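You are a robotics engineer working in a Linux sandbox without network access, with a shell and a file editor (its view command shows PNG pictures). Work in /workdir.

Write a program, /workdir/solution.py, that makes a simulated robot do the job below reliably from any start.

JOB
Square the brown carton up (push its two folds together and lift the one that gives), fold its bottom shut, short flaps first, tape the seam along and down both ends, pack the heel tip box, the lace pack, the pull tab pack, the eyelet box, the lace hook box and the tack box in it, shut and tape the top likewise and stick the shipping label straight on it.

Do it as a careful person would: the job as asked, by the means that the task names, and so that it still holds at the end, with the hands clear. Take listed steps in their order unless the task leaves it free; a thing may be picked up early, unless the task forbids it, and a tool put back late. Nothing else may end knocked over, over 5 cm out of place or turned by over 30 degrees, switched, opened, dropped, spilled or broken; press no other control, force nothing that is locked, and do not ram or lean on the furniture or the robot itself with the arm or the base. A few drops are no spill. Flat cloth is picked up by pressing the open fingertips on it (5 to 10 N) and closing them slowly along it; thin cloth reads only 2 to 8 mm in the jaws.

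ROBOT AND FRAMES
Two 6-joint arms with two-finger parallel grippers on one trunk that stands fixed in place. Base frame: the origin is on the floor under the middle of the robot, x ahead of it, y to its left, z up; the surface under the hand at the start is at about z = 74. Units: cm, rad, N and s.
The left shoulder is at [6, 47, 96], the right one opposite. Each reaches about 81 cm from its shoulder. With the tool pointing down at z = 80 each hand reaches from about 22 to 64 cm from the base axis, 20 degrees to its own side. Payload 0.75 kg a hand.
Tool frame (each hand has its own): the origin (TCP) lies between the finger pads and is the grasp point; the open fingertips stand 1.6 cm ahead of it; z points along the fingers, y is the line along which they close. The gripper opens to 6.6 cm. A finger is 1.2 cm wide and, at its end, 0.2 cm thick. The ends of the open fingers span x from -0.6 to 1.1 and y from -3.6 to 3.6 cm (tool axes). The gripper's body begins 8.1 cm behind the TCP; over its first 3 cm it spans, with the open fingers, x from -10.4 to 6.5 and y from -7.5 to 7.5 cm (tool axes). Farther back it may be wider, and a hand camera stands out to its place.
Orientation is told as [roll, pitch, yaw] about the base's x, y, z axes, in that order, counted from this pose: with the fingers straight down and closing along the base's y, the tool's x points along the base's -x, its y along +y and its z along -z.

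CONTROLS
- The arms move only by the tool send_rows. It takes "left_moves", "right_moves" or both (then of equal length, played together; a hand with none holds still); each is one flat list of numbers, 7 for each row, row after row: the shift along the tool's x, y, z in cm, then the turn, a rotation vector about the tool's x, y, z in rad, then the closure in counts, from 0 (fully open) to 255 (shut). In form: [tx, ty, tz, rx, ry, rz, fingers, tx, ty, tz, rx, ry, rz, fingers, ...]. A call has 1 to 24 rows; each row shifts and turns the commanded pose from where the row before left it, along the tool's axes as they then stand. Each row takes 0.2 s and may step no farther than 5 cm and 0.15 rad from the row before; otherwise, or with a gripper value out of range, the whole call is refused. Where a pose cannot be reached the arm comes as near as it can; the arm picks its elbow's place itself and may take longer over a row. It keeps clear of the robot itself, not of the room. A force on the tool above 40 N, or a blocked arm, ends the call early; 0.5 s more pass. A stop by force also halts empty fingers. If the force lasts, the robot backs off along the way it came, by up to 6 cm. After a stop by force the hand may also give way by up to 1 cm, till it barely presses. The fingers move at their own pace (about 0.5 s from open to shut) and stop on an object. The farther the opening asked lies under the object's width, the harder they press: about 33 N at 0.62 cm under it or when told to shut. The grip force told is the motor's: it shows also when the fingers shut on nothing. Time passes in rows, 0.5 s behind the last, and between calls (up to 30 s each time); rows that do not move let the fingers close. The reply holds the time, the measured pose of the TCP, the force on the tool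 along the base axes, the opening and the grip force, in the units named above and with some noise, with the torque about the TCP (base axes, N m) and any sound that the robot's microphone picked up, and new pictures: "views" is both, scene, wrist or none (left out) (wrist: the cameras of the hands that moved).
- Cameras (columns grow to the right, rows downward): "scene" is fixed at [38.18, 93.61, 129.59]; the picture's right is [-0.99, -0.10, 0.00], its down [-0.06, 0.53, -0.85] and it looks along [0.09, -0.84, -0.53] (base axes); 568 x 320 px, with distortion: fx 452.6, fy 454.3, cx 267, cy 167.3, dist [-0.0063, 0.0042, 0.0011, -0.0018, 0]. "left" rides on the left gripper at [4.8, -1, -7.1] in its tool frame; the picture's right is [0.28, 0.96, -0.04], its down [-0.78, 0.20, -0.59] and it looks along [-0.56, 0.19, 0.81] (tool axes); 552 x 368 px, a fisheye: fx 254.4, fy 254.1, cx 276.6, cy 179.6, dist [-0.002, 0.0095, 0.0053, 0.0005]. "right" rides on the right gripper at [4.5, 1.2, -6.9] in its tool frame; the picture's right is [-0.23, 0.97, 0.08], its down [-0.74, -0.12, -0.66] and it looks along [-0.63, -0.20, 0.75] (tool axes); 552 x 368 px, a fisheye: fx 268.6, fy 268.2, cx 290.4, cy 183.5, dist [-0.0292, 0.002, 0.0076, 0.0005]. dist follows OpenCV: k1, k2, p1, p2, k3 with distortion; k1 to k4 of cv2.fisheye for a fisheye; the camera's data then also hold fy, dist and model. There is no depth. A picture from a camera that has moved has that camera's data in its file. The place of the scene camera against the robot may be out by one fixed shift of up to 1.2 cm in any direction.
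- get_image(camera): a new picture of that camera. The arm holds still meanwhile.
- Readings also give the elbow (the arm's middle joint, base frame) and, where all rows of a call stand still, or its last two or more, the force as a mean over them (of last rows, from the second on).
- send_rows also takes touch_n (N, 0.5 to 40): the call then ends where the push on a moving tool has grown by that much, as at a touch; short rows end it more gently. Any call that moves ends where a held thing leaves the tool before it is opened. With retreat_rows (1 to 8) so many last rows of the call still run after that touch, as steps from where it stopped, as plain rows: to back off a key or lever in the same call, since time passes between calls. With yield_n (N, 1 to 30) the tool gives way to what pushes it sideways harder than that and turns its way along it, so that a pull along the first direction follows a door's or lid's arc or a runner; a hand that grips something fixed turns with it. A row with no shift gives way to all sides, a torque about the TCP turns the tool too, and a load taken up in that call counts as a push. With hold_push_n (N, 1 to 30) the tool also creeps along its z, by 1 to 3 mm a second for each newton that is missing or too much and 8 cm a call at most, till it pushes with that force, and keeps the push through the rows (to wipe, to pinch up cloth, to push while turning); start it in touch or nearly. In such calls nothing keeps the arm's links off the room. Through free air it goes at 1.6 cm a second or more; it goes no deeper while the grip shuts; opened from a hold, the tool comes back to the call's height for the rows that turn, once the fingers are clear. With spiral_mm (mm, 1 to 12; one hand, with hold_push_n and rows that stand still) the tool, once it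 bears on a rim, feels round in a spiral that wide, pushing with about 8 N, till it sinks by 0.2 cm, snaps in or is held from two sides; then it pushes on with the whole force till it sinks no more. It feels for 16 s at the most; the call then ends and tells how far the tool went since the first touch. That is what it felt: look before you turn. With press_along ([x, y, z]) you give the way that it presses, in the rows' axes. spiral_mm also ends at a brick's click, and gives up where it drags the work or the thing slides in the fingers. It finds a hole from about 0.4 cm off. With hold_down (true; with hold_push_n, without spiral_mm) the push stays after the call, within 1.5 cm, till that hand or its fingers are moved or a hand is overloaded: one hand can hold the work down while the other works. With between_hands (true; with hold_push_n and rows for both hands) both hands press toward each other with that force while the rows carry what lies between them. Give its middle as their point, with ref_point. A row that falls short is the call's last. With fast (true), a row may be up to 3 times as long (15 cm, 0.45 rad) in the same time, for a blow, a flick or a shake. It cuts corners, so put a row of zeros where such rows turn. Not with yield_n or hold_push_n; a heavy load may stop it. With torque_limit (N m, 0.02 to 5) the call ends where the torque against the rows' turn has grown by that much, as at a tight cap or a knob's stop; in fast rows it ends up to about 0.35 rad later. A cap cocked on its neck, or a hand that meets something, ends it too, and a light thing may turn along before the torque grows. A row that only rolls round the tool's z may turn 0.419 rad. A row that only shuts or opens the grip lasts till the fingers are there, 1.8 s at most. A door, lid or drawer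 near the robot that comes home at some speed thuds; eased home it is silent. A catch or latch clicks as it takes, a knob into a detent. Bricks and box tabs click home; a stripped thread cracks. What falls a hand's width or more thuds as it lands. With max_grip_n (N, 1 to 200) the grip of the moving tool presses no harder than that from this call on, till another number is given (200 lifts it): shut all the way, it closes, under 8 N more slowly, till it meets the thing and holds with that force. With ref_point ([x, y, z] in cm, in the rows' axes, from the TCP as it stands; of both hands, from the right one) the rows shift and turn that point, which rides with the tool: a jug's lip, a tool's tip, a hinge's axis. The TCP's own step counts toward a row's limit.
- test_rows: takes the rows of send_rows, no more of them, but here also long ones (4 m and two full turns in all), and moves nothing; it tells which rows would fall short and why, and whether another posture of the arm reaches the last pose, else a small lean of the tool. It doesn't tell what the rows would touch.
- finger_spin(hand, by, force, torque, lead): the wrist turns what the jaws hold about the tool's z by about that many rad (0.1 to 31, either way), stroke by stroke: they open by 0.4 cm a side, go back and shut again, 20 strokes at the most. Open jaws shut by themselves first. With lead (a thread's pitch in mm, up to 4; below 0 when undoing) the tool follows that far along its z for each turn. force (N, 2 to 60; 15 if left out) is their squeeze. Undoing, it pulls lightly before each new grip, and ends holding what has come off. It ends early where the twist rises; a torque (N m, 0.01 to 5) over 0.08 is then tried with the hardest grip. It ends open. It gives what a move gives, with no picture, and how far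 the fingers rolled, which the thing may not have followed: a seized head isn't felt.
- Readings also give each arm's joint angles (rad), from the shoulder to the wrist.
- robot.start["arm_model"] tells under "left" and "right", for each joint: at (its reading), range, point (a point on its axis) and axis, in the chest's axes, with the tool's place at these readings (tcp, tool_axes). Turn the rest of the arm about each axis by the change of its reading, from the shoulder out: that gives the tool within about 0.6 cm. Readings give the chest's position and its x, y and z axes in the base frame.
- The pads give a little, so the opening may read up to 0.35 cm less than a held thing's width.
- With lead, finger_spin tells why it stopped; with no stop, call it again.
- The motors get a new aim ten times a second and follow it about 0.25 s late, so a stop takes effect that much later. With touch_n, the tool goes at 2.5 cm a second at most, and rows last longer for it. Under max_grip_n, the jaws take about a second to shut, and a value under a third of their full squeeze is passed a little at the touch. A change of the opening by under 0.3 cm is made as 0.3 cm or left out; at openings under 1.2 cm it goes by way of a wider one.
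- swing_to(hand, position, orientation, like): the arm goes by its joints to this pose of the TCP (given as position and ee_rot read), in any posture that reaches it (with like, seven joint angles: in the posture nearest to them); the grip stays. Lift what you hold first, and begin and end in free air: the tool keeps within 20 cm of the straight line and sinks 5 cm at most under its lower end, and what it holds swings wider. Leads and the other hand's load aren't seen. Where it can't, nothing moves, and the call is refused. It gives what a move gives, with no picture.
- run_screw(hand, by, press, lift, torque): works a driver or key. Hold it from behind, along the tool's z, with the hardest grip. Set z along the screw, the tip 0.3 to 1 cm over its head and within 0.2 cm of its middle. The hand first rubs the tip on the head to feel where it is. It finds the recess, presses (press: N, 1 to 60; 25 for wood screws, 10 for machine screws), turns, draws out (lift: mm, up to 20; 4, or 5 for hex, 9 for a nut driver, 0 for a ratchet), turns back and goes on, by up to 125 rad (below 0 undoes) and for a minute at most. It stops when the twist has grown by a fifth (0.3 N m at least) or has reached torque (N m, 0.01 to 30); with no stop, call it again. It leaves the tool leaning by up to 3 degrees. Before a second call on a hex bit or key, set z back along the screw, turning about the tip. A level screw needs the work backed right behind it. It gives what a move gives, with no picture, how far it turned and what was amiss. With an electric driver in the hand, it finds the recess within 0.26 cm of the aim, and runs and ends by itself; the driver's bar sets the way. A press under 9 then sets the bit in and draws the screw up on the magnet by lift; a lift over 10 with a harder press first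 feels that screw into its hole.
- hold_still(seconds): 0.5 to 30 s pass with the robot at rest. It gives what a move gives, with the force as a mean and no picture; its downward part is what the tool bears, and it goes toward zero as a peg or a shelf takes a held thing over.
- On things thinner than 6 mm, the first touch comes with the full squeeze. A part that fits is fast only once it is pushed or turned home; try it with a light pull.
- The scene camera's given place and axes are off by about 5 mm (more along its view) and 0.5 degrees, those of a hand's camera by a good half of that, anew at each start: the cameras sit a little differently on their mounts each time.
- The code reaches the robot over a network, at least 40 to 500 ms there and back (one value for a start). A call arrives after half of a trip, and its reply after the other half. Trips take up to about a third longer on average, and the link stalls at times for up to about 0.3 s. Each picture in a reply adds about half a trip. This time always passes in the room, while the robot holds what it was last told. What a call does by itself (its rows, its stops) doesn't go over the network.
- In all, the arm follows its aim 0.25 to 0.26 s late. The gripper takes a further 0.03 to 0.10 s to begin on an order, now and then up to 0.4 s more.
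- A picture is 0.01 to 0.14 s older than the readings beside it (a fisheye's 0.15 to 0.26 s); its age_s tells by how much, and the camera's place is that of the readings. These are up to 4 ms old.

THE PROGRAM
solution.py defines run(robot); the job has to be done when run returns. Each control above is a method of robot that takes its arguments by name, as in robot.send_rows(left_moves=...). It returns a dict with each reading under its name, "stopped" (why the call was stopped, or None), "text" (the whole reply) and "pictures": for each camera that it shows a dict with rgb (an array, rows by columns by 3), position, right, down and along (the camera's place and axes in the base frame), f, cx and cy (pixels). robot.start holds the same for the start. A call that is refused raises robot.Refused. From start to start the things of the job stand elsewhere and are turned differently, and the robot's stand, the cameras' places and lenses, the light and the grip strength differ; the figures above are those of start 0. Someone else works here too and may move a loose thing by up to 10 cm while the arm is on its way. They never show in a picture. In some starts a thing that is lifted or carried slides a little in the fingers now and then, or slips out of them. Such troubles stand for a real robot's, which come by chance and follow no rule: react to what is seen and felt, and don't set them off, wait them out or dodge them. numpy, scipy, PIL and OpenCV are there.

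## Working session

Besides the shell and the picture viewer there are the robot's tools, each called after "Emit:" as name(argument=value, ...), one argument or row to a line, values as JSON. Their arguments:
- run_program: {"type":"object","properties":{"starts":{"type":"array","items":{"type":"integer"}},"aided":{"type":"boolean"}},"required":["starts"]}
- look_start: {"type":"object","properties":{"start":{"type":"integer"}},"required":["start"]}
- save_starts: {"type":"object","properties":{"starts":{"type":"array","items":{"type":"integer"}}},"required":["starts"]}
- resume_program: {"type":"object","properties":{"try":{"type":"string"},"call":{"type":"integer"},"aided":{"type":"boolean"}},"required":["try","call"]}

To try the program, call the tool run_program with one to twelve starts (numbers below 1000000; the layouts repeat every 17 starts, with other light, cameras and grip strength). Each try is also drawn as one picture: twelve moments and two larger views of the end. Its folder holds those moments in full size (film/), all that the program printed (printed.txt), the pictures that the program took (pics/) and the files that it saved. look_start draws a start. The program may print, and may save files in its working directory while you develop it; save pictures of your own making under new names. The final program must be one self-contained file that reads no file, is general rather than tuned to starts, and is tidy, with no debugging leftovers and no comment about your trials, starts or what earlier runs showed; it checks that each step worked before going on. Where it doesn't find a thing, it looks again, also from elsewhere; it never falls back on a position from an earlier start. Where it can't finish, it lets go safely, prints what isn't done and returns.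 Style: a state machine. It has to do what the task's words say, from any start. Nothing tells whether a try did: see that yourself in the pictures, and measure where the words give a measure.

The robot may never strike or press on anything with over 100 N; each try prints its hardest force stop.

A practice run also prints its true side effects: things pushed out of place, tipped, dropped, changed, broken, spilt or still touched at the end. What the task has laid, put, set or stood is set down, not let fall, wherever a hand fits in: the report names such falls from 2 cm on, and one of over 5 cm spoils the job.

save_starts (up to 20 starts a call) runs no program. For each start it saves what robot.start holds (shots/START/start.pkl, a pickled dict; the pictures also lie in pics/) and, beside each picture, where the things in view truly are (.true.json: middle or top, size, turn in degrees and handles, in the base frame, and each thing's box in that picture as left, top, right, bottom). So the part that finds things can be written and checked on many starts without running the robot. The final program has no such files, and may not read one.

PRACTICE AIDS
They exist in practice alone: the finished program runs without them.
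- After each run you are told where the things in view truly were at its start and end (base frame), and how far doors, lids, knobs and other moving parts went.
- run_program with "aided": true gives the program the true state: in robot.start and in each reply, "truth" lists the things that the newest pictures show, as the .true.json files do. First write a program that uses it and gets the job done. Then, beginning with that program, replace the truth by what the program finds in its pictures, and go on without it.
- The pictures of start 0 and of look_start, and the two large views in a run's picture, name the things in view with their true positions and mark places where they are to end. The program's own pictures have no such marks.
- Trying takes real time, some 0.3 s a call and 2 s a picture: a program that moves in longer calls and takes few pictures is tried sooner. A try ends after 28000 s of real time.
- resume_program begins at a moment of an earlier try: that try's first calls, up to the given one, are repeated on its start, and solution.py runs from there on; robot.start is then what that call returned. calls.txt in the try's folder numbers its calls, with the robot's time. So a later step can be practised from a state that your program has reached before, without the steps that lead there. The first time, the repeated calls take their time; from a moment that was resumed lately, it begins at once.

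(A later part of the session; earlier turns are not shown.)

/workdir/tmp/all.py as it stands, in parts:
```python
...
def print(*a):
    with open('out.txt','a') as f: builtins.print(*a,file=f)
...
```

Emit:
run_program(
  starts=[366,367,368,369,370,371,372,373,374,375,376,377],
)

```text
start 366: the program ran to its end; ended at 1254 s after 554 calls; force stops 0; side effects: none; picture: runs/147_start366/film.png
truly, at the start (base frame, cm): brown carton middle [48.7, 4.2, 75.1], turned -114.0 degrees; heel tip box middle [55.4, 37.1, 77.3], turned 87.0 degrees; brown carton inside top [44.6, 6.0, 83.8], turned -114.0 degrees; lace pack middle [63.2, 42.3, 76.7], turned 118.0 degrees; pull tab pack middle [62.8, 28.6, 76.6], turned 56.0 degrees; eyelet box middle [54.2, 25.3, 77.0], turned 92.0 degrees; lace hook box middle [48.9, 31.9, 77.0], turned 143.0 degrees; tack box middle [69.3, 35.2, 76.9], turned -46.0 degrees; shipping label middle [63.6, -45.3, 82.4], turned -127.0 degrees; brown carton back bottom flap middle [33.1, -7.4, 76.1], turned to 0.0 degrees (shut 90.0, open 0.0); brown carton back wall middle [41.6, -11.3, 76.1], turned to 178.0 degrees (shut 90.0, open 0.0); spares board middle [58.7, 32.9, 75.2], turned -52.0 degrees; brown carton front bottom flap middle [40.1, 8.1, 75.1], turned to 0.0 degrees (shut 90.0, open 0.0); brown carton left bottom flap middle [41.9, 11.1, 75.8], turned to 0.0 degrees (shut 90.0, open 0.0); brown carton back top flap middle [50.2, -15.2, 76.1], turned to 0.0 degrees (shut 90.0, open 0.0); brown carton left wall middle [50.1, 7.4, 75.8], turned to 2.0 degrees (shut 90.0, open 0.0)
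truly, at the end (base frame, cm): brown carton middle [43.8, -1.0, 80.1], turned -29.0 degrees; shipping label middle [38.0, -11.8, 85.4], turned -118.0 degrees; red tape gun middle [38.4, -36.9, 77.8], turned 25.0 degrees; brown carton back wall middle [35.9, -16.5, 80.1], turned to 91.3 degrees (shut 90.0, open 0.0); brown carton back top flap middle [37.9, -12.7, 85.2], turned to 90.2 degrees (shut 90.0, open 0.0); brown carton right top flap middle [46.7, -12.6, 84.8], turned to 90.0 degrees (shut 90.0, open 0.0); spares board middle [58.7, 34.9, 75.2], turned -56.0 degrees; label feeder middle [65.6, -46.9, 78.7], turned -127.0 degrees; brown carton right wall middle [50.5, -14.6, 80.1], turned to 88.7 degrees (shut 90.0, open 0.0); brown carton back bottom flap middle [37.9, -12.7, 75.1], turned to 90.0 degrees (shut 90.0, open 0.0); brown carton left top flap middle [33.0, -4.9, 84.8], turned to 90.0 degrees (shut 90.0, open 0.0); brown carton front top flap middle [41.8, -4.8, 85.2], turned to 90.2 degrees (shut 90.0, open 0.0)
truly, parts that move: brown carton back bottom flap turns from 90 (shut) to 0 (open) degrees: 0 at the start, 0 to 90.3 on the way, 90 at the end; brown carton back wall turns from 90 (shut) to 0 (open) degrees: 178 at the start, 46 to 178 on the way, 91.3 at the end; brown carton front bottom flap turns from 90 (shut) to 0 (open) degrees: 0 at the start, -0.5 to 90.3 on the way, 90 at the end; brown carton left bottom flap turns from 90 (shut) to 0 (open) degrees: 0 at the start, -0.7 to 141.7 on the way, 89.7 at the end; brown carton back top flap turns from 90 (shut) to 0 (open) degrees: 0 at the start, -2.3 to 90.6 on the way, 90.2 at the end; brown carton left wall turns from 90 (shut) to 0 (open) degrees: 2 at the start, 2 to 134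 on the way, 88.7 at the end; brown carton right top flap turns from 90 (shut) to 0 (open) degrees: -0 at the start, -0 to 120.5 on the way, 90 at the end; brown carton right wall turns from 90 (shut) to 0 (open) degrees: 2 at the start, 2 to 90.3 on the way, 88.7 at the end

start 367: the program ran to its end; ended at 1231 s after 535 calls; force stops 0; side effects: none; picture: runs/147_start367/film.png
truly, at the start (base frame, cm): brown carton middle [43.0, -0.9, 74.6], turned -78.0 degrees; heel tip box middle [44.1, 29.1, 76.8], turned -49.0 degrees; brown carton inside top [38.7, -1.8, 83.2], turned -78.0 degrees; lace pack middle [33.4, 27.9, 76.2], turned -41.0 degrees; pull tab pack middle [42.2, 20.2, 76.0], turned -22.0 degrees; eyelet box middle [33.3, 20.7, 76.5], turned -24.0 degrees; lace hook box middle [32.5, 36.3, 76.5], turned -107.0 degrees; tack box middle [43.2, 37.4, 76.4], turned 39.0 degrees; shipping label middle [76.2, -33.3, 81.9], turned -100.0 degrees; brown carton left bottom flap middle [33.5, 0.7, 75.2], turned to 0.0 degrees (shut 90.0, open 0.0); brown carton front bottom flap middle [33.8, -2.9, 74.6], turned to 0.0 degrees (shut 90.0, open 0.0); brown carton left wall middle [42.3, 2.5, 75.2], turned to 2.0 degrees (shut 90.0, open 0.0); brown carton back bottom flap middle [37.4, -19.5, 75.5], turned to 0.0 degrees (shut 90.0, open 0.0); brown carton back wall middle [46.6, -17.5, 75.5], turned to 178.0 degrees (shut 90.0, open 0.0); brown carton left top flap middle [51.1, 4.4, 75.2], turned to 0.0 degrees (shut 90.0, open 0.0); brown carton front top flap middle [52.2, 1.1, 74.6], turned to 0.0 degrees (shut 90.0, open 0.0)
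truly, at the end (base frame, cm): brown carton middle [49.2, 1.6, 79.6], turned -31.0 degrees; shipping label middle [42.8, -9.3, 84.9], turned -120.0 degrees; spares board middle [38.4, 28.5, 74.7], turned -174.0 degrees; red tape gun middle [53.8, -37.6, 77.3], turned 58.0 degrees; brown carton back wall middle [40.8, -13.6, 79.6], turned to 91.7 degrees (shut 90.0, open 0.0); brown carton back top flap middle [43.0, -9.9, 84.7], turned to 90.2 degrees (shut 90.0, open 0.0); brown carton right top flap middle [51.7, -10.1, 84.3], turned to 90.0 degrees (shut 90.0, open 0.0); brown carton right wall middle [55.5, -12.2, 79.6], turned to 88.3 degrees (shut 90.0, open 0.0); brown carton back bottom flap middle [43.0, -9.9, 74.6], turned to 90.0 degrees (shut 90.0, open 0.0); brown carton left top flap middle [38.2, -1.9, 84.3], turned to 90.0 degrees (shut 90.0, open 0.0)
truly, parts that move: brown carton left bottom flap turns from 90 (shut) to 0 (open) degrees: 0 at the start, -1.6 to 145.5 on the way, 89.7 at the end; brown carton front bottom flap turns from 90 (shut) to 0 (open) degrees: 0 at the start, -0.6 to 90.3 on the way, 90 at the end; brown carton left wall turns from 90 (shut) to 0 (open) degrees: 2 at the start, 2 to 97.8 on the way, 88.3 at the end; brown carton back bottom flap turns from 90 (shut) to 0 (open) degrees: 0 at the start, 0 to 90.3 on the way, 90 at the end; brown carton back wall turns from 90 (shut) to 0 (open) degrees: 178 at the start, 45.7 to 178 on the way, 91.7 at the end; brown carton left top flap turns from 90 (shut) to 0 (open) degrees: 0 at the start, 0 to 121.4 on the way, 90 at the end; brown carton front top flap turns from 90 (shut) to 0 (open) degrees: 0 at the start, -0.1 to 90.7 on the way, 90.2 at the end; brown carton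 right bottom flap turns from 90 (shut) to 0 (open) degrees: -0 at the start, -2.1 to 143.1 on the way, 89.7 at the end

start 368: the program ran to its end; ended at 1337 s after 545 calls; force stops 0; side effects: none; picture: runs/147_start368/film.png
truly, at the start (base frame, cm): brown carton middle [37.2, 7.3, 73.2], turned -60.0 degrees; heel tip box middle [36.0, 38.8, 75.3], turned -174.0 degrees; brown carton inside top [33.3, 5.0, 81.9], turned -60.0 degrees; lace pack middle [46.0, 40.9, 75.0], turned 178.0 degrees; pull tab pack middle [37.0, 47.9, 74.8], turned -163.0 degrees; eyelet box middle [46.6, 50.6, 75.1], turned -10.0 degrees; lace hook box middle [47.6, 33.8, 75.1], turned 79.0 degrees; tack box middle [37.7, 31.2, 75.0], turned -37.0 degrees; shipping label middle [73.4, -31.1, 80.6], turned -56.0 degrees; brown carton left bottom flap middle [27.6, 5.8, 73.9], turned to 0.0 degrees (shut 90.0, open 0.0); brown carton front bottom flap middle [29.1, 2.5, 73.2], turned to 0.0 degrees (shut 90.0, open 0.0); brown carton left wall middle [35.4, 10.3, 73.9], turned to 2.0 degrees (shut 90.0, open 0.0); brown carton back bottom flap middle [37.7, -12.1, 74.2], turned to 0.0 degrees (shut 90.0, open 0.0); spares board middle [42.1, 40.8, 73.3], turned 8.0 degrees; brown carton back wall middle [45.8, -7.4, 74.2], turned to 178.0 degrees (shut 90.0, open 0.0); brown carton right bottom flap middle [39.8, -14.9, 73.5], turned to -0.0 degrees (shut 90.0, open 0.0)
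truly, at the end (base frame, cm): brown carton middle [44.2, -0.1, 78.3], turned -28.0 degrees; shipping label middle [38.7, -11.9, 83.6], turned -117.0 degrees; spares board middle [42.1, 40.8, 73.3], turned 8.0 degrees; red tape gun middle [50.3, -33.4, 76.0], turned 39.0 degrees; brown carton back top flap middle [38.6, -11.9, 83.4], turned to 90.2 degrees (shut 90.0, open 0.0); brown carton back wall middle [36.6, -15.8, 78.3], turned to 91.7 degrees (shut 90.0, open 0.0); brown carton right top flap middle [47.3, -11.7, 83.0], turned to 90.0 degrees (shut 90.0, open 0.0); brown carton right wall middle [51.2, -13.6, 78.3], turned to 88.3 degrees (shut 90.0, open 0.0); brown carton back bottom flap middle [38.6, -11.9, 73.2], turned to 90.0 degrees (shut 90.0, open 0.0); brown carton left top flap middle [33.5, -4.2, 83.0], turned to 90.0 degrees (shut 90.0, open 0.0); brown carton front top flap middle [42.2, -4.0, 83.4], turned to 90.2 degrees (shut 90.0, open 0.0)
truly, parts that move: brown carton left bottom flap turns from 90 (shut) to 0 (open) degrees: 0 at the start, 0 to 141.5 on the way, 89.7 at the end; brown carton front bottom flap turns from 90 (shut) to 0 (open) degrees: 0 at the start, -2.6 to 90.3 on the way, 90 at the end; brown carton left wall turns from 90 (shut) to 0 (open) degrees: 2 at the start, 2 to 133.5 on the way, 88.3 at the end; brown carton back bottom flap turns from 90 (shut) to 0 (open) degrees: 0 at the start, 0 to 90.3 on the way, 90 at the end; brown carton back wall turns from 90 (shut) to 0 (open) degrees: 178 at the start, 46.5 to 178 on the way, 91.7 at the end; brown carton right bottom flap turns from 90 (shut) to 0 (open) degrees: -0 at the start, -1 to 143.2 on the way, 89.7 at the end; brown carton left top flap turns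 from 90 (shut) to 0 (open) degrees: 0 at the start, 0 to 124.4 on the way, 90 at the end; brown carton front top flap turns from 90 (shut) to 0 (open) degrees: 0 at the start, -2 to 90.3 on the way, 90.2 at the end

start 369: the program ran to its end; ended at 1229 s after 523 calls; force stops 0; side effects: none; picture: runs/147_start369/film.png
truly, at the start (base frame, cm): brown carton middle [47.1, 0.9, 74.8], turned -94.0 degrees; heel tip box middle [43.1, 27.5, 76.9], turned -12.0 degrees; brown carton inside top [42.6, 1.2, 83.5], turned -94.0 degrees; lace pack middle [34.2, 27.8, 76.4], turned 69.0 degrees; pull tab pack middle [42.8, 36.8, 76.2], turned -8.0 degrees; eyelet box middle [50.9, 26.2, 76.7], turned -104.0 degrees; lace hook box middle [32.5, 39.4, 76.7], turned 96.0 degrees; tack box middle [51.8, 37.4, 76.6], turned -81.0 degrees; shipping label middle [68.3, -42.4, 82.1], turned -87.0 degrees; spares board middle [42.8, 33.2, 74.9], turned 93.0 degrees; brown carton back bottom flap middle [36.7, -15.5, 75.8], turned to 0.0 degrees (shut 90.0, open 0.0); brown carton front bottom flap middle [37.7, 1.5, 74.8], turned to 0.0 degrees (shut 90.0, open 0.0); brown carton left bottom flap middle [38.3, 5.0, 75.5], turned to 0.0 degrees (shut 90.0, open 0.0); brown carton right bottom flap middle [36.8, -19.0, 75.1], turned to -0.0 degrees (shut 90.0, open 0.0); brown carton back wall middle [46.0, -16.1, 75.8], turned to 178.0 degrees (shut 90.0, open 0.0); brown carton left wall middle [47.3, 4.4, 75.5], turned to 2.0 degrees (shut 90.0, open 0.0)
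truly, at the end (base frame, cm): brown carton middle [44.0, -4.9, 79.9], turned -30.0 degrees; shipping label middle [38.1, -15.8, 85.1], turned -119.0 degrees; red tape gun middle [46.0, -43.7, 77.5], turned 41.0 degrees; spares board middle [42.8, 33.2, 74.9], turned 93.0 degrees; brown carton back top flap middle [38.1, -16.5, 84.9], turned to 90.2 degrees (shut 90.0, open 0.0); brown carton back wall middle [35.9, -20.3, 79.9], turned to 91.9 degrees (shut 90.0, open 0.0); brown carton right top flap middle [46.8, -16.6, 84.5], turned to 90.0 degrees (shut 90.0, open 0.0); brown carton right wall middle [50.6, -18.6, 79.9], turned to 88.1 degrees (shut 90.0, open 0.0); brown carton left top flap middle [33.2, -8.6, 84.5], turned to 90.0 degrees (shut 90.0, open 0.0); brown carton front top flap middle [41.9, -8.7, 84.9], turned to 90.2 degrees (shut 90.0, open 0.0); brown carton left wall middle [29.4, -6.6, 79.9], turned to 88.1 degrees (shut 90.0, open 0.0); label feeder middle [70.9, -42.3, 78.4], turned -87.0 degrees
truly, parts that move: brown carton back bottom flap turns from 90 (shut) to 0 (open) degrees: 0 at the start, 0 to 90.3 on the way, 90 at the end; brown carton front bottom flap turns from 90 (shut) to 0 (open) degrees: 0 at the start, -0.7 to 90.3 on the way, 90 at the end; brown carton left bottom flap turns from 90 (shut) to 0 (open) degrees: 0 at the start, -1.8 to 143.3 on the way, 89.7 at the end; brown carton right bottom flap turns from 90 (shut) to 0 (open) degrees: -0 at the start, -0 to 142.4 on the way, 89.7 at the end; brown carton back wall turns from 90 (shut) to 0 (open) degrees: 178 at the start, 48.2 to 178 on the way, 91.9 at the end; brown carton left wall turns from 90 (shut) to 0 (open) degrees: 2 at the start, 2 to 94.4 on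 the way, 88.1 at the end; brown carton right wall turns from 90 (shut) to 0 (open) degrees: 2 at the start, 2 to 131.8 on the way, 88.1 at the end; brown carton right top flap turns from 90 (shut) to 0 (open) degrees: -0 at the start, -0 to 122.7 on the way, 90 at the end

start 370: the program ran to its end; ended at 1446 s after 566 calls; force stops 0; side effects: none; picture: runs/147_start370/film.png
truly, at the start (base frame, cm): heel tip box middle [63.5, 26.7, 76.2], turned 121.0 degrees; brown carton inside top [40.7, -6.2, 82.7], turned -83.0 degrees; lace pack middle [54.1, 24.4, 75.7], turned -168.0 degrees; pull tab pack middle [66.5, 17.9, 75.5], turned 22.0 degrees; eyelet box middle [53.6, 32.2, 75.9], turned -72.0 degrees; lace hook box middle [63.0, 35.4, 75.9], turned -180.0 degrees; tack box middle [57.0, 17.9, 75.8], turned 57.0 degrees; shipping label middle [70.2, -44.2, 81.3], turned -103.0 degrees; brown carton front bottom flap middle [35.8, -6.8, 74.0], turned to 0.0 degrees (shut 90.0, open 0.0); brown carton left bottom flap middle [35.7, -3.3, 74.7], turned to 0.0 degrees (shut 90.0, open 0.0); brown carton back bottom flap middle [38.0, -23.6, 75.0], turned to 0.0 degrees (shut 90.0, open 0.0); brown carton right bottom flap middle [38.8, -27.1, 74.3], turned to -0.0 degrees (shut 90.0, open 0.0); brown carton left wall middle [44.6, -2.1, 74.7], turned to 2.0 degrees (shut 90.0, open 0.0); brown carton back wall middle [47.3, -22.4, 75.0], turned to 178.0 degrees (shut 90.0, open 0.0); brown carton left top flap middle [53.6, -0.9, 74.7], turned to 0.0 degrees (shut 90.0, open 0.0); brown carton front top flap middle [54.4, -4.4, 74.0], turned to 0.0 degrees (shut 90.0, open 0.0)
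truly, at the end (base frame, cm): brown carton middle [47.3, -6.4, 79.1], turned -25.0 degrees; shipping label middle [41.9, -17.8, 84.3], turned -116.0 degrees; red tape gun middle [44.8, -45.0, 76.7], turned -13.0 degrees; brown carton back top flap middle [42.1, -18.4, 84.1], turned to 90.2 degrees (shut 90.0, open 0.0); brown carton back wall middle [40.2, -22.3, 79.1], turned to 91.6 degrees (shut 90.0, open 0.0); brown carton left top flap middle [36.7, -10.9, 83.7], turned to 90.0 degrees (shut 90.0, open 0.0); brown carton front top flap middle [45.4, -10.3, 84.1], turned to 90.2 degrees (shut 90.0, open 0.0); spares board middle [59.0, 25.9, 74.1], turned -164.0 degrees; brown carton left wall middle [32.7, -9.2, 79.1], turned to 88.4 degrees (shut 90.0, open 0.0)
truly, parts that move: brown carton front bottom flap turns from 90 (shut) to 0 (open) degrees: 0 at the start, -1.9 to 90.3 on the way, 90 at the end; brown carton left bottom flap turns from 90 (shut) to 0 (open) degrees: 0 at the start, -0.5 to 143.1 on the way, 89.7 at the end; brown carton back bottom flap turns from 90 (shut) to 0 (open) degrees: 0 at the start, 0 to 90.3 on the way, 90 at the end; brown carton right bottom flap turns from 90 (shut) to 0 (open) degrees: -0 at the start, -1.3 to 143.2 on the way, 89.7 at the end; brown carton left wall turns from 90 (shut) to 0 (open) degrees: 2 at the start, 2 to 132 on the way, 88.4 at the end; brown carton back wall turns from 90 (shut) to 0 (open) degrees: 178 at the start, 48 to 178 on the way, 91.6 at the end; brown carton left top flap turns from 90 (shut) to 0 (open) degrees: 0 at the start, 0 to 118.5 on the way, 90 at the end; brown carton front top flap turns from 90 (shut) to 0 (open) degrees: 0 at the start, -1.5 to 90.3 on the way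, 90.2 at the end

start 371: the program ran to its end; ended at 1614 s after 659 calls; force stops 2, the hardest at 40 N; side effects: none; picture: runs/147_start371/film.png
truly, at the start (base frame, cm): brown carton middle [49.0, 7.5, 75.2], turned -95.0 degrees; heel tip box middle [72.4, 39.5, 77.3], turned 10.0 degrees; brown carton inside top [44.6, 7.9, 83.8], turned -95.0 degrees; lace pack middle [62.4, 37.3, 76.9], turned 5.0 degrees; pull tab pack middle [71.8, 31.0, 76.7], turned 82.0 degrees; eyelet box middle [73.1, 47.7, 77.1], turned 158.0 degrees; lace hook box middle [64.3, 47.5, 77.1], turned 70.0 degrees; tack box middle [64.3, 30.8, 77.0], turned -91.0 degrees; shipping label middle [74.9, -35.8, 82.5], turned -98.0 degrees; brown carton back bottom flap middle [38.1, -8.5, 76.1], turned to 0.0 degrees (shut 90.0, open 0.0); brown carton front bottom flap middle [39.7, 8.4, 75.2], turned to 0.0 degrees (shut 90.0, open 0.0); brown carton left bottom flap middle [40.4, 11.8, 75.8], turned to 0.0 degrees (shut 90.0, open 0.0); brown carton back wall middle [47.5, -9.4, 76.1], turned to 178.0 degrees (shut 90.0, open 0.0); brown carton left wall middle [49.3, 11.0, 75.8], turned to 2.0 degrees (shut 90.0, open 0.0); brown carton back top flap middle [56.8, -10.2, 76.1], turned to 0.0 degrees (shut 90.0, open 0.0); brown carton front top flap middle [58.4, 6.7, 75.2], turned to 0.0 degrees (shut 90.0, open 0.0)
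truly, at the end (base frame, cm): brown carton middle [51.4, 0.2, 80.2], turned -35.0 degrees; shipping label middle [44.3, -9.8, 85.5], turned -125.0 degrees; red tape gun middle [50.0, -30.1, 77.9], turned -19.0 degrees; brown carton back wall middle [41.5, -14.1, 80.2], turned to 90.5 degrees (shut 90.0, open 0.0); brown carton back top flap middle [44.0, -10.5, 85.3], turned to 90.2 degrees (shut 90.0, open 0.0); spares board middle [68.0, 39.7, 75.3], turned -177.0 degrees; brown carton back bottom flap middle [44.0, -10.5, 75.2], turned to 90.0 degrees (shut 90.0, open 0.0); brown carton left top flap middle [40.0, -2.4, 84.9], turned to 89.9 degrees (shut 90.0, open 0.0)
truly, parts that move: brown carton back bottom flap turns from 90 (shut) to 0 (open) degrees: 0 at the start, 0 to 90.3 on the way, 90 at the end; brown carton front bottom flap turns from 90 (shut) to 0 (open) degrees: 0 at the start, 0 to 90.3 on the way, 90 at the end; brown carton left bottom flap turns from 90 (shut) to 0 (open) degrees: 0 at the start, -0.5 to 141.9 on the way, 89.7 at the end; brown carton back wall turns from 90 (shut) to 0 (open) degrees: 178 at the start, 46.8 to 178 on the way, 90.5 at the end; brown carton left wall turns from 90 (shut) to 0 (open) degrees: 2 at the start, 2 to 133.2 on the way, 89.5 at the end; brown carton back top flap turns from 90 (shut) to 0 (open) degrees: 0 at the start, 0 to 90.3 on the way, 90.2 at the end; brown carton front top flap turns from 90 (shut) to 0 (open) degrees: 0 at the start, -1.8 to 90.3 on the way, 90.2 at the end; brown carton right bottom flap turns from 90 (shut) to 0 (open) degrees: -0 at the start, -1.5 to 141.1 on the way, 89.7 at the end
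turn: the hands have no room to work
pack: the hand does not get to the lace pack
pack: the hands have no room to work
pack: the hands have no room to work
pack: the hands have no room to work

start 372: the program ran to its end; ended at 1337 s after 582 calls; force stops 0; side effects: none; picture: runs/147_start372/film.png
truly, at the start (base frame, cm): heel tip box middle [39.8, 33.0, 77.1], turned 164.0 degrees; brown carton inside top [41.0, 10.5, 83.7], turned -93.0 degrees; lace pack middle [40.8, 41.2, 76.6], turned -46.0 degrees; pull tab pack middle [31.5, 30.6, 76.5], turned 118.0 degrees; eyelet box middle [47.3, 44.3, 76.9], turned -68.0 degrees; lace hook box middle [29.9, 44.0, 76.9], turned -91.0 degrees; tack box middle [47.6, 30.9, 76.8], turned 155.0 degrees; shipping label middle [72.8, -21.8, 82.4], turned -86.0 degrees; brown carton back bottom flap middle [35.2, -6.2, 76.0], turned to 0.0 degrees (shut 90.0, open 0.0); brown carton front bottom flap middle [36.0, 10.7, 75.0], turned to 0.0 degrees (shut 90.0, open 0.0); brown carton back wall middle [44.6, -6.7, 76.0], turned to 178.0 degrees (shut 90.0, open 0.0); brown carton right bottom flap middle [35.4, -9.7, 75.3], turned to -0.0 degrees (shut 90.0, open 0.0); brown carton left bottom flap middle [36.6, 14.2, 75.7], turned to 0.0 degrees (shut 90.0, open 0.0); brown carton right wall middle [44.4, -10.2, 75.3], turned to 2.0 degrees (shut 90.0, open 0.0); brown carton left wall middle [45.6, 13.8, 75.7], turned to 2.0 degrees (shut 90.0, open 0.0); brown carton back top flap middle [53.9, -7.2, 76.0], turned to 0.0 degrees (shut 90.0, open 0.0)
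truly, at the end (base frame, cm): brown carton middle [47.6, 4.2, 80.1], turned -30.0 degrees; shipping label middle [41.3, -6.5, 85.4], turned -120.0 degrees; spares board middle [39.4, 37.7, 75.2], turned 94.0 degrees; red tape gun middle [49.1, -28.4, 77.8], turned 33.0 degrees; brown carton back wall middle [39.3, -11.0, 80.1], turned to 91.4 degrees (shut 90.0, open 0.0); brown carton back top flap middle [41.4, -7.3, 85.2], turned to 90.2 degrees (shut 90.0, open 0.0); brown carton right top flap middle [50.2, -7.4, 84.8], turned to 90.0 degrees (shut 90.0, open 0.0); brown carton right wall middle [54.0, -9.5, 80.1], turned to 88.6 degrees (shut 90.0, open 0.0)
truly, parts that move: brown carton back bottom flap turns from 90 (shut) to 0 (open) degrees: 0 at the start, 0 to 90.3 on the way, 90 at the end; brown carton front bottom flap turns from 90 (shut) to 0 (open) degrees: 0 at the start, -1.6 to 90.3 on the way, 90 at the end; brown carton back wall turns from 90 (shut) to 0 (open) degrees: 178 at the start, 46.1 to 178 on the way, 91.4 at the end; brown carton right bottom flap turns from 90 (shut) to 0 (open) degrees: -0 at the start, -0 to 142.8 on the way, 89.7 at the end; brown carton left bottom flap turns from 90 (shut) to 0 (open) degrees: 0 at the start, -0.2 to 141.9 on the way, 89.7 at the end; brown carton right wall turns from 90 (shut) to 0 (open) degrees: 2 at the start, 2 to 133.9 on the way, 88.6 at the end; brown carton left wall turns from 90 (shut) to 0 (open) degrees: 2 at the start, 2 to 133.9 on the way, 88.6 at the end; brown carton back top flap turns from 90 (shut) to 0 (open) degrees: 0 at the start, -2 to 90.6 on the way, 90.2 at the end
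pack: the hand does not reach into the carton

start 373: the program ran to its end; ended at 1391 s after 545 calls; force stops 1, the hardest at 40 N; side effects: none; picture: runs/147_start373/film.png
truly, at the start (base frame, cm): brown carton middle [37.3, -1.6, 73.6], turned -81.0 degrees; heel tip box middle [35.4, 32.1, 75.7], turned 64.0 degrees; brown carton inside top [32.9, -2.2, 82.3], turned -81.0 degrees; lace pack middle [45.6, 39.3, 75.2], turned -150.0 degrees; pull tab pack middle [30.6, 39.6, 75.1], turned -78.0 degrees; eyelet box middle [41.4, 44.7, 75.5], turned 156.0 degrees; lace hook box middle [41.0, 25.3, 75.5], turned 17.0 degrees; tack box middle [49.3, 32.0, 75.4], turned 76.0 degrees; shipping label middle [73.3, -35.4, 80.9], turned -85.0 degrees; brown carton left wall middle [36.7, 1.9, 74.3], turned to 2.0 degrees (shut 90.0, open 0.0); brown carton left bottom flap middle [27.9, 0.5, 74.3], turned to 0.0 degrees (shut 90.0, open 0.0); brown carton front bottom flap middle [28.0, -3.0, 73.6], turned to 0.0 degrees (shut 90.0, open 0.0); brown carton left top flap middle [45.6, 3.3, 74.3], turned to 0.0 degrees (shut 90.0, open 0.0); brown carton front top flap middle [46.6, -0.1, 73.6], turned to 0.0 degrees (shut 90.0, open 0.0); brown carton back wall middle [39.9, -18.3, 74.6], turned to 178.0 degrees (shut 90.0, open 0.0); brown carton back bottom flap middle [30.6, -19.8, 74.6], turned to 0.0 degrees (shut 90.0, open 0.0)
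truly, at the end (base frame, cm): brown carton middle [44.2, -1.0, 78.7], turned -32.0 degrees; shipping label middle [37.7, -11.6, 83.9], turned -122.0 degrees; spares board middle [40.4, 35.7, 73.7], turned 28.0 degrees; red tape gun middle [50.8, -39.1, 76.3], turned -6.0 degrees; brown carton back top flap middle [37.8, -12.4, 83.7], turned to 90.2 degrees (shut 90.0, open 0.0); brown carton back wall middle [35.6, -16.0, 78.7], turned to 91.7 degrees (shut 90.0, open 0.0); brown carton right top flap middle [46.5, -12.7, 83.3], turned to 90.0 degrees (shut 90.0, open 0.0); brown carton right wall middle [50.3, -14.9, 78.7], turned to 88.3 degrees (shut 90.0, open 0.0); brown carton back bottom flap middle [37.8, -12.4, 73.6], turned to 90.0 degrees (shut 90.0, open 0.0); brown carton front top flap middle [42.0, -4.7, 83.7], turned to 90.2 degrees (shut 90.0, open 0.0); brown carton left top flap middle [33.3, -4.3, 83.3], turned to 90.0 degrees (shut 90.0, open 0.0)
truly, parts that move: brown carton left wall turns from 90 (shut) to 0 (open) degrees: 2 at the start, 2 to 97.6 on the way, 88.3 at the end; brown carton left bottom flap turns from 90 (shut) to 0 (open) degrees: 0 at the start, -0.3 to 142.7 on the way, 89.7 at the end; brown carton front bottom flap turns from 90 (shut) to 0 (open) degrees: 0 at the start, -0.8 to 90.3 on the way, 90 at the end; brown carton left top flap turns from 90 (shut) to 0 (open) degrees: 0 at the start, 0 to 119.9 on the way, 90 at the end; brown carton front top flap turns from 90 (shut) to 0 (open) degrees: 0 at the start, -1.5 to 90.3 on the way, 90.2 at the end; brown carton back wall turns from 90 (shut) to 0 (open) degrees: 178 at the start, 46.7 to 178 on the way, 91.7 at the end; brown carton back bottom flap turns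 from 90 (shut) to 0 (open) degrees: 0 at the start, 0 to 90.3 on the way, 90 at the end; brown carton right bottom flap turns from 90 (shut) to 0 (open) degrees: -0 at the start, -1 to 142.5 on the way, 89.7 at the end
pack: the hand has missed the lace pack

start 374: the program ran to its end; ended at 1590 s after 566 calls; force stops 0; side effects: none; picture: runs/147_start374/film.png
truly, at the start (base frame, cm): brown carton middle [41.6, 9.6, 74.2], turned -88.0 degrees; heel tip box middle [66.9, 41.7, 76.5], turned 143.0 degrees; brown carton inside top [37.1, 9.4, 82.9], turned -88.0 degrees; lace pack middle [59.5, 33.4, 75.9], turned 64.0 degrees; pull tab pack middle [72.6, 34.2, 75.8], turned 44.0 degrees; eyelet box middle [52.0, 36.4, 76.2], turned 74.0 degrees; lace hook box middle [63.9, 26.4, 76.2], turned 145.0 degrees; tack box middle [59.4, 44.3, 76.1], turned 78.0 degrees; shipping label middle [61.9, -42.9, 81.6], turned -89.0 degrees; brown carton back bottom flap middle [32.7, -7.7, 75.2], turned to 0.0 degrees (shut 90.0, open 0.0); brown carton back wall middle [42.1, -7.4, 75.2], turned to 178.0 degrees (shut 90.0, open 0.0); brown carton front bottom flap middle [32.2, 9.3, 74.2], turned to 0.0 degrees (shut 90.0, open 0.0); brown carton left bottom flap middle [32.5, 12.8, 74.9], turned to 0.0 degrees (shut 90.0, open 0.0); brown carton left wall middle [41.5, 13.1, 74.9], turned to 2.0 degrees (shut 90.0, open 0.0); brown carton back top flap middle [51.5, -7.1, 75.2], turned to 0.0 degrees (shut 90.0, open 0.0); spares board middle [62.6, 35.7, 74.3], turned -132.0 degrees
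truly, at the end (base frame, cm): brown carton middle [43.0, -2.7, 79.3], turned -17.0 degrees; shipping label middle [39.4, -14.5, 84.5], turned -107.0 degrees; red tape gun middle [39.7, -33.2, 76.9], turned -8.0 degrees; brown carton back top flap middle [39.7, -15.4, 84.3], turned to 90.2 degrees (shut 90.0, open 0.0); brown carton back wall middle [38.4, -19.5, 79.3], turned to 91.4 degrees (shut 90.0, open 0.0); brown carton right top flap middle [48.2, -13.4, 84.0], turned to 90.0 degrees (shut 90.0, open 0.0); brown carton left top flap middle [33.2, -8.8, 84.0], turned to 90.0 degrees (shut 90.0, open 0.0); label feeder middle [64.5, -42.8, 77.8], turned -89.0 degrees; brown carton right wall middle [52.4, -14.6, 79.3], turned to 88.6 degrees (shut 90.0, open 0.0); brown carton front top flap middle [41.8, -6.9, 84.3], turned to 90.2 degrees (shut 90.0, open 0.0); spares board middle [62.6, 35.7, 74.3], turned -132.0 degrees; brown carton left wall middle [29.0, -7.7, 79.3], turned to 88.6 degrees (shut 90.0, open 0.0)
truly, parts that move: brown carton back bottom flap turns from 90 (shut) to 0 (open) degrees: 0 at the start, 0 to 90.3 on the way, 90 at the end; brown carton back wall turns from 90 (shut) to 0 (open) degrees: 178 at the start, 47.3 to 178 on the way, 91.4 at the end; brown carton front bottom flap turns from 90 (shut) to 0 (open) degrees: 0 at the start, -2.2 to 90.3 on the way, 90 at the end; brown carton left bottom flap turns from 90 (shut) to 0 (open) degrees: 0 at the start, -0.3 to 142 on the way, 89.7 at the end; brown carton left wall turns from 90 (shut) to 0 (open) degrees: 2 at the start, 2 to 96.1 on the way, 88.6 at the end; brown carton back top flap turns from 90 (shut) to 0 (open) degrees: 0 at the start, -3.3 to 90.4 on the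 way, 90.2 at the end; brown carton left top flap turns from 90 (shut) to 0 (open) degrees: 0 at the start, 0 to 118.2 on the way, 90 at the end; brown carton right wall turns from 90 (shut) to 0 (open) degrees: 2 at the start, 2 to 132.7 on the way, 88.6 at the end

start 375: the program ran to its end; ended at 1217 s after 545 calls; force stops 1, the hardest at 40 N; side effects: none; picture: runs/147_start375/film.png
truly, at the start (base frame, cm): brown carton middle [43.6, 16.3, 74.9], turned -77.0 degrees; heel tip box middle [27.8, 41.4, 77.2], turned 5.0 degrees; brown carton inside top [39.3, 15.4, 83.6], turned -77.0 degrees; lace pack middle [24.3, 47.4, 76.5], turned 6.0 degrees; pull tab pack middle [37.9, 46.7, 76.4], turned 49.0 degrees; eyelet box middle [41.0, 39.3, 76.9], turned 146.0 degrees; lace hook box middle [33.0, 53.5, 76.9], turned -70.0 degrees; tack box middle [32.1, 34.1, 76.8], turned 155.0 degrees; shipping label middle [73.0, -24.3, 82.3], turned -78.0 degrees; brown carton back bottom flap middle [38.2, -2.3, 75.9], turned to 0.0 degrees (shut 90.0, open 0.0); brown carton right bottom flap middle [39.3, -5.6, 75.2], turned to -0.0 degrees (shut 90.0, open 0.0); spares board middle [32.5, 44.2, 75.0], turned 30.0 degrees; brown carton front bottom flap middle [34.5, 14.3, 74.9], turned to 0.0 degrees (shut 90.0, open 0.0); brown carton left bottom flap middle [34.1, 17.8, 75.6], turned to 0.0 degrees (shut 90.0, open 0.0); brown carton back wall middle [47.3, -0.2, 75.9], turned to 178.0 degrees (shut 90.0, open 0.0); brown carton left wall middle [42.8, 19.8, 75.6], turned to 2.0 degrees (shut 90.0, open 0.0)
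truly, at the end (base frame, cm): brown carton middle [44.0, 7.9, 80.0], turned -28.0 degrees; shipping label middle [38.4, -3.7, 85.3], turned -118.0 degrees; spares board middle [32.5, 44.2, 75.0], turned 30.0 degrees; red tape gun middle [48.6, -22.7, 77.7], turned 39.0 degrees; brown carton back wall middle [36.4, -7.7, 80.0], turned to 92.0 degrees (shut 90.0, open 0.0); brown carton back top flap middle [38.4, -3.9, 85.1], turned to 90.2 degrees (shut 90.0, open 0.0); brown carton front top flap middle [41.9, 4.1, 85.1], turned to 90.2 degrees (shut 90.0, open 0.0); brown carton left top flap middle [33.3, 3.9, 84.7], turned to 90.0 degrees (shut 90.0, open 0.0); brown carton left wall middle [29.4, 5.7, 80.0], turned to 88.0 degrees (shut 90.0, open 0.0); brown carton right top flap middle [47.1, -3.7, 84.7], turned to 90.0 degrees (shut 90.0, open 0.0)
truly, parts that move: brown carton back bottom flap turns from 90 (shut) to 0 (open) degrees: 0 at the start, 0 to 90.3 on the way, 90 at the end; brown carton right bottom flap turns from 90 (shut) to 0 (open) degrees: -0 at the start, -0 to 144.2 on the way, 89.7 at the end; brown carton front bottom flap turns from 90 (shut) to 0 (open) degrees: 0 at the start, 0 to 90.3 on the way, 90 at the end; brown carton left bottom flap turns from 90 (shut) to 0 (open) degrees: 0 at the start, -0.9 to 144.9 on the way, 89.7 at the end; brown carton back wall turns from 90 (shut) to 0 (open) degrees: 178 at the start, 47.6 to 178 on the way, 92 at the end; brown carton left wall turns from 90 (shut) to 0 (open) degrees: 2 at the start, 2 to 96 on the way, 88 at the end; brown carton left top flap turns from 90 (shut) to 0 (open) degrees: 0 at the start, 0 to 120.3 on the way, 90 at the end; brown carton front top flap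 turns from 90 (shut) to 0 (open) degrees: 0 at the start, -0.1 to 90.5 on the way, 90.2 at the end

start 376: the program ran to its end; ended at 1333 s after 576 calls; force stops 0; side effects: none; picture: runs/147_start376/film.png
truly, at the start (base frame, cm): brown carton middle [41.2, 12.5, 74.2], turned -68.0 degrees; heel tip box middle [36.1, 32.2, 76.4], turned -55.0 degrees; brown carton inside top [37.1, 10.8, 82.9], turned -68.0 degrees; lace pack middle [32.8, 41.7, 75.8], turned -18.0 degrees; pull tab pack middle [27.5, 29.2, 75.7], turned 12.0 degrees; eyelet box middle [26.4, 37.2, 76.1], turned 135.0 degrees; lace hook box middle [42.3, 42.5, 76.1], turned 169.0 degrees; tack box middle [44.7, 34.8, 76.0], turned 39.0 degrees; shipping label middle [71.9, -32.7, 81.6], turned -95.0 degrees; brown carton front bottom flap middle [32.5, 9.0, 74.2], turned to 0.0 degrees (shut 90.0, open 0.0); brown carton back bottom flap middle [38.9, -6.8, 75.2], turned to 0.0 degrees (shut 90.0, open 0.0); brown carton left bottom flap middle [31.5, 12.4, 74.9], turned to 0.0 degrees (shut 90.0, open 0.0); spares board middle [34.7, 36.5, 74.3], turned 104.0 degrees; brown carton right bottom flap middle [40.6, -9.9, 74.5], turned to -0.0 degrees (shut 90.0, open 0.0); brown carton left wall middle [39.9, 15.7, 74.9], turned to 2.0 degrees (shut 90.0, open 0.0); brown carton back wall middle [47.6, -3.2, 75.2], turned to 178.0 degrees (shut 90.0, open 0.0)
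truly, at the end (base frame, cm): brown carton middle [41.6, -2.4, 79.3], turned -16.0 degrees; shipping label middle [38.4, -14.5, 84.5], turned -106.0 degrees; spares board middle [34.7, 36.5, 74.3], turned 104.0 degrees; red tape gun middle [46.7, -34.3, 76.9], turned -10.0 degrees; brown carton back top flap middle [38.6, -15.1, 84.3], turned to 90.1 degrees (shut 90.0, open 0.0); brown carton back wall middle [37.4, -19.3, 79.3], turned to 92.2 degrees (shut 90.0, open 0.0); brown carton right top flap middle [47.1, -13.2, 84.0], turned to 90.0 degrees (shut 90.0, open 0.0); brown carton left top flap middle [32.0, -8.5, 84.0], turned to 90.0 degrees (shut 90.0, open 0.0); brown carton back bottom flap middle [38.6, -15.1, 74.2], turned to 90.0 degrees (shut 90.0, open 0.0); brown carton right wall middle [51.2, -14.2, 79.3], turned to 87.8 degrees (shut 90.0, open 0.0); brown carton front top flap middle [40.4, -6.6, 84.3], turned to 90.2 degrees (shut 90.0, open 0.0); brown carton left wall middle [27.8, -7.5, 79.3], turned to 87.8 degrees (shut 90.0, open 0.0)
truly, parts that move: brown carton front bottom flap turns from 90 (shut) to 0 (open) degrees: 0 at the start, -2.4 to 90.3 on the way, 90 at the end; brown carton back bottom flap turns from 90 (shut) to 0 (open) degrees: 0 at the start, 0 to 90.3 on the way, 90 at the end; brown carton left bottom flap turns from 90 (shut) to 0 (open) degrees: 0 at the start, 0 to 144.4 on the way, 89.7 at the end; brown carton right bottom flap turns from 90 (shut) to 0 (open) degrees: -0 at the start, -0 to 149.5 on the way, 89.7 at the end; brown carton left wall turns from 90 (shut) to 0 (open) degrees: 2 at the start, 2 to 95.1 on the way, 87.8 at the end; brown carton back wall turns from 90 (shut) to 0 (open) degrees: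 178 at the start, 48.1 to 178 on the way, 92.2 at the end; brown carton left top flap turns from 90 (shut) to 0 (open) degrees: 0 at the start, 0 to 113.6 on the way, 90 at the end; brown carton front top flap turns from 90 (shut) to 0 (open) degrees: 0 at the start, -3.6 to 90.3 on the way, 90.2 at the end

start 377: the program ran to its end; ended at 1295 s after 583 calls; force stops 0; side effects: none; picture: runs/147_start377/film.png
truly, at the start (base frame, cm): brown carton middle [44.0, 9.2, 74.8], turned -90.0 degrees; heel tip box middle [63.6, 41.4, 76.9], turned 78.0 degrees; brown carton inside top [39.5, 9.2, 83.5], turned -90.0 degrees; lace pack middle [52.8, 44.0, 76.5], turned -23.0 degrees; pull tab pack middle [61.1, 32.9, 76.3], turned -13.0 degrees; eyelet box middle [49.1, 34.4, 76.7], turned -102.0 degrees; lace hook box middle [52.0, 51.7, 76.7], turned -94.0 degrees; tack box middle [62.5, 50.8, 76.6], turned 62.0 degrees; shipping label middle [72.4, -27.4, 82.1], turned -101.0 degrees; spares board middle [57.7, 42.3, 74.9], turned 174.0 degrees; brown carton back bottom flap middle [34.5, -7.8, 75.8], turned to 0.0 degrees (shut 90.0, open 0.0); brown carton right bottom flap middle [34.9, -11.3, 75.1], turned to -0.0 degrees (shut 90.0, open 0.0); brown carton front bottom flap middle [34.6, 9.2, 74.8], turned to 0.0 degrees (shut 90.0, open 0.0); brown carton back wall middle [43.9, -7.8, 75.8], turned to 178.0 degrees (shut 90.0, open 0.0); brown carton left bottom flap middle [35.0, 12.7, 75.5], turned to 0.0 degrees (shut 90.0, open 0.0); brown carton right wall middle [43.9, -11.3, 75.1], turned to 2.0 degrees (shut 90.0, open 0.0)
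truly, at the end (base frame, cm): brown carton middle [43.5, 0.2, 79.9], turned -21.0 degrees; shipping label middle [39.2, -11.1, 85.1], turned -111.0 degrees; red tape gun middle [50.7, -28.2, 77.5], turned -12.0 degrees; brown carton back wall middle [37.7, -16.2, 79.9], turned to 91.5 degrees (shut 90.0, open 0.0); brown carton back top flap middle [39.2, -12.1, 84.9], turned to 90.2 degrees (shut 90.0, open 0.0); spares board middle [57.7, 42.3, 74.9], turned 174.0 degrees; brown carton right top flap middle [47.9, -10.9, 84.5], turned to 90.0 degrees (shut 90.0, open 0.0); brown carton right wall middle [52.0, -12.4, 79.9], turned to 88.5 degrees (shut 90.0, open 0.0); brown carton back bottom flap middle [39.2, -12.1, 74.8], turned to 90.0 degrees (shut 90.0, open 0.0); brown carton left top flap middle [33.3, -5.1, 84.5], turned to 90.0 degrees (shut 90.0, open 0.0); brown carton front top flap middle [41.9, -3.8, 84.9], turned to 90.2 degrees (shut 90.0, open 0.0)
truly, parts that move: brown carton back bottom flap turns from 90 (shut) to 0 (open) degrees: 0 at the start, 0 to 90.3 on the way, 90 at the end; brown carton right bottom flap turns from 90 (shut) to 0 (open) degrees: -0 at the start, -0.5 to 145 on the way, 89.7 at the end; brown carton front bottom flap turns from 90 (shut) to 0 (open) degrees: 0 at the start, -0.6 to 90.3 on the way, 90 at the end; brown carton back wall turns from 90 (shut) to 0 (open) degrees: 178 at the start, 48.7 to 178 on the way, 91.5 at the end; brown carton left bottom flap turns from 90 (shut) to 0 (open) degrees: 0 at the start, -0.3 to 141.6 on the way, 89.7 at the end; brown carton right wall turns from 90 (shut) to 0 (open) degrees: 2 at the start, 2 to 131.3 on the way, 88.5 at the end; brown carton left wall turns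 from 90 (shut) to 0 (open) degrees: 2 at the start, 2 to 95.7 on the way, 88.5 at the end; brown carton left top flap turns from 90 (shut) to 0 (open) degrees: 0 at the start, 0 to 118.4 on the way, 90 at the end
```

```bash
cd /workdir && cmp solution.py old/final_147.py && echo same && wc -l solution.py && ls runs | grep '^147' && ls runs/147_start366 runs/147_start366/film && cat tmp/fm.py
```

```text
same
2628 solution.py
147_start366
147_start367
147_start368
147_start369
147_start370
147_start371
147_start372
147_start373
147_start374
147_start375
147_start376
147_start377
runs/147_start366:
calls.txt
film
film.png
pics
printed.txt
solution.py

runs/147_start366/film:
00_0s.png
01_110s.png
02_204s.png
03_363s.png
04_535s.png
05_672s.png
06_782s.png
07_909s.png
08_988s.png
09_1124s.png
10_1189s.png
11_1254s.png
import sys,cv2,numpy as np
cols=int(sys.argv[1]); sc=float(sys.argv[2]); ims=[]
for a in sys.argv[3:]:
    d,ns=a.split(':'); r,s=d.split('/')
    for n in ns.split(','):
        im=cv2.imread('runs/%s_start%s/pics/%03d_%s.png'%(r,s,int(n[:-1]),{'l':'left','r':'right','s':'scene'}[n[-1]]))
        c=np.zeros((368,568,3),np.uint8); im=im[:368,:568]; c[:im.shape[0],:im.shape[1]]=im
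        c=cv2.resize(c,None,fx=sc,fy=sc,interpolation=cv2.INTER_AREA); cv2.putText(c,s+' '+n,(3,14),0,0.5,(0,255,255),1); ims.append(c)
while len(ims)%cols: ims.append(ims[0]*0)
cv2.imwrite('tmp/m.png',np.vstack([np.hstack(ims[i:i+cols]) for i in range(0,len(ims),cols)]))
```

View /workdir/runs/147_start366/film.png

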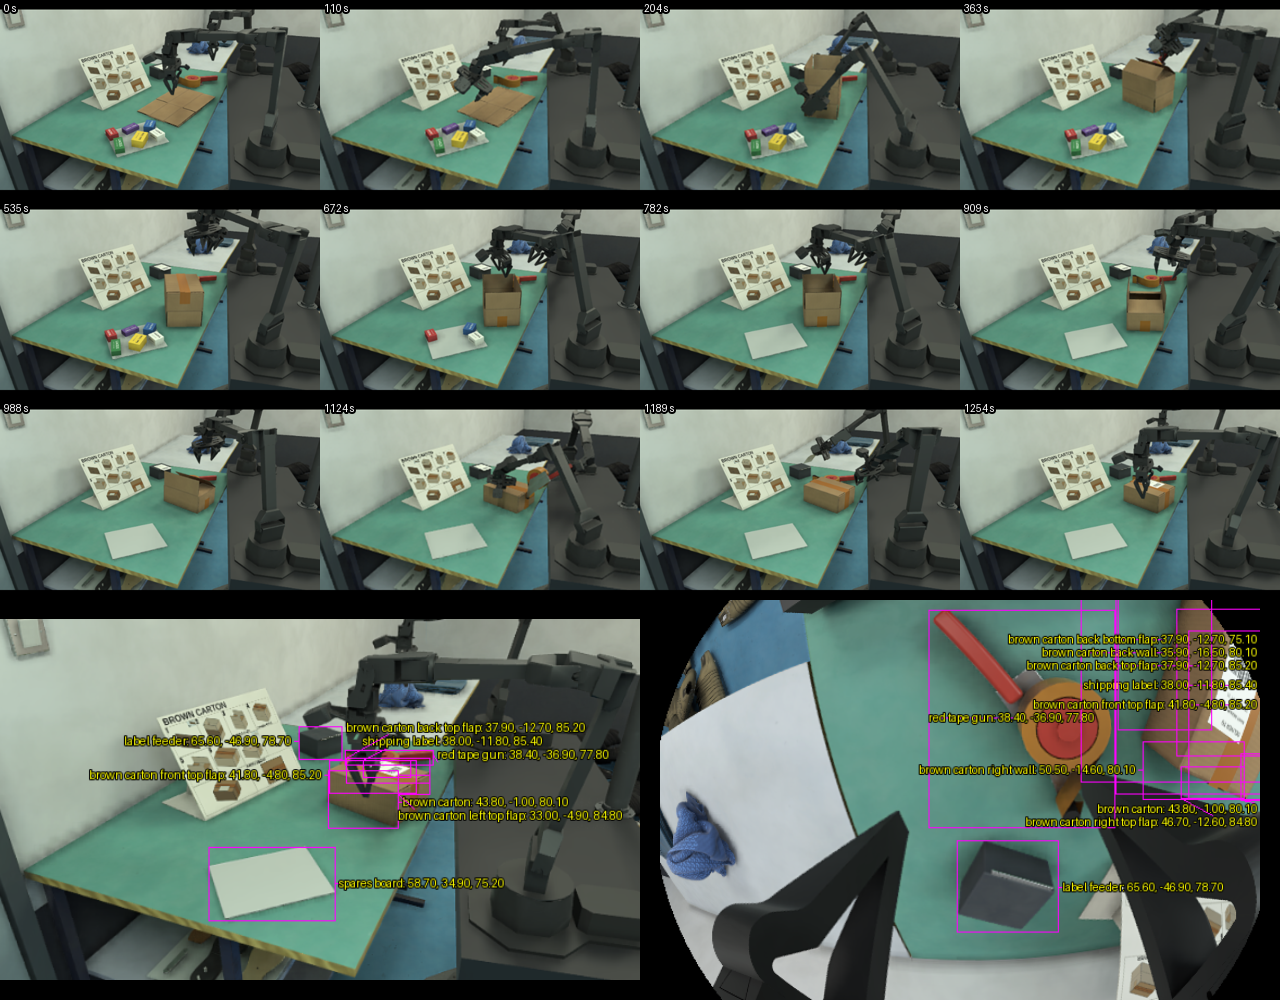

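```bash
cd /workdir && python3 -c "
import cv2
im=cv2.imread('runs/147_start366/film.png');print(im.shape)
im=cv2.imread('runs/147_start366/film/11_1254s.png');print(im.shape)
"; for s in runs/147_start*; do echo $s; cat $s/printed.txt | head -20; done
```

```text
(1000, 1280, 3)
(400, 640, 3)
runs/147_start366
runs/147_start367
runs/147_start368
runs/147_start369
runs/147_start370
runs/147_start371
turn: the hands have no room to work
pack: the hand does not get to the lace pack
pack: the hands have no room to work
pack: the hands have no room to work
pack: the hands have no room to work
runs/147_start372
pack: the hand does not reach into the carton
runs/147_start373
pack: the hand has missed the lace pack
runs/147_start374
runs/147_start375
runs/147_start376
runs/147_start377
```

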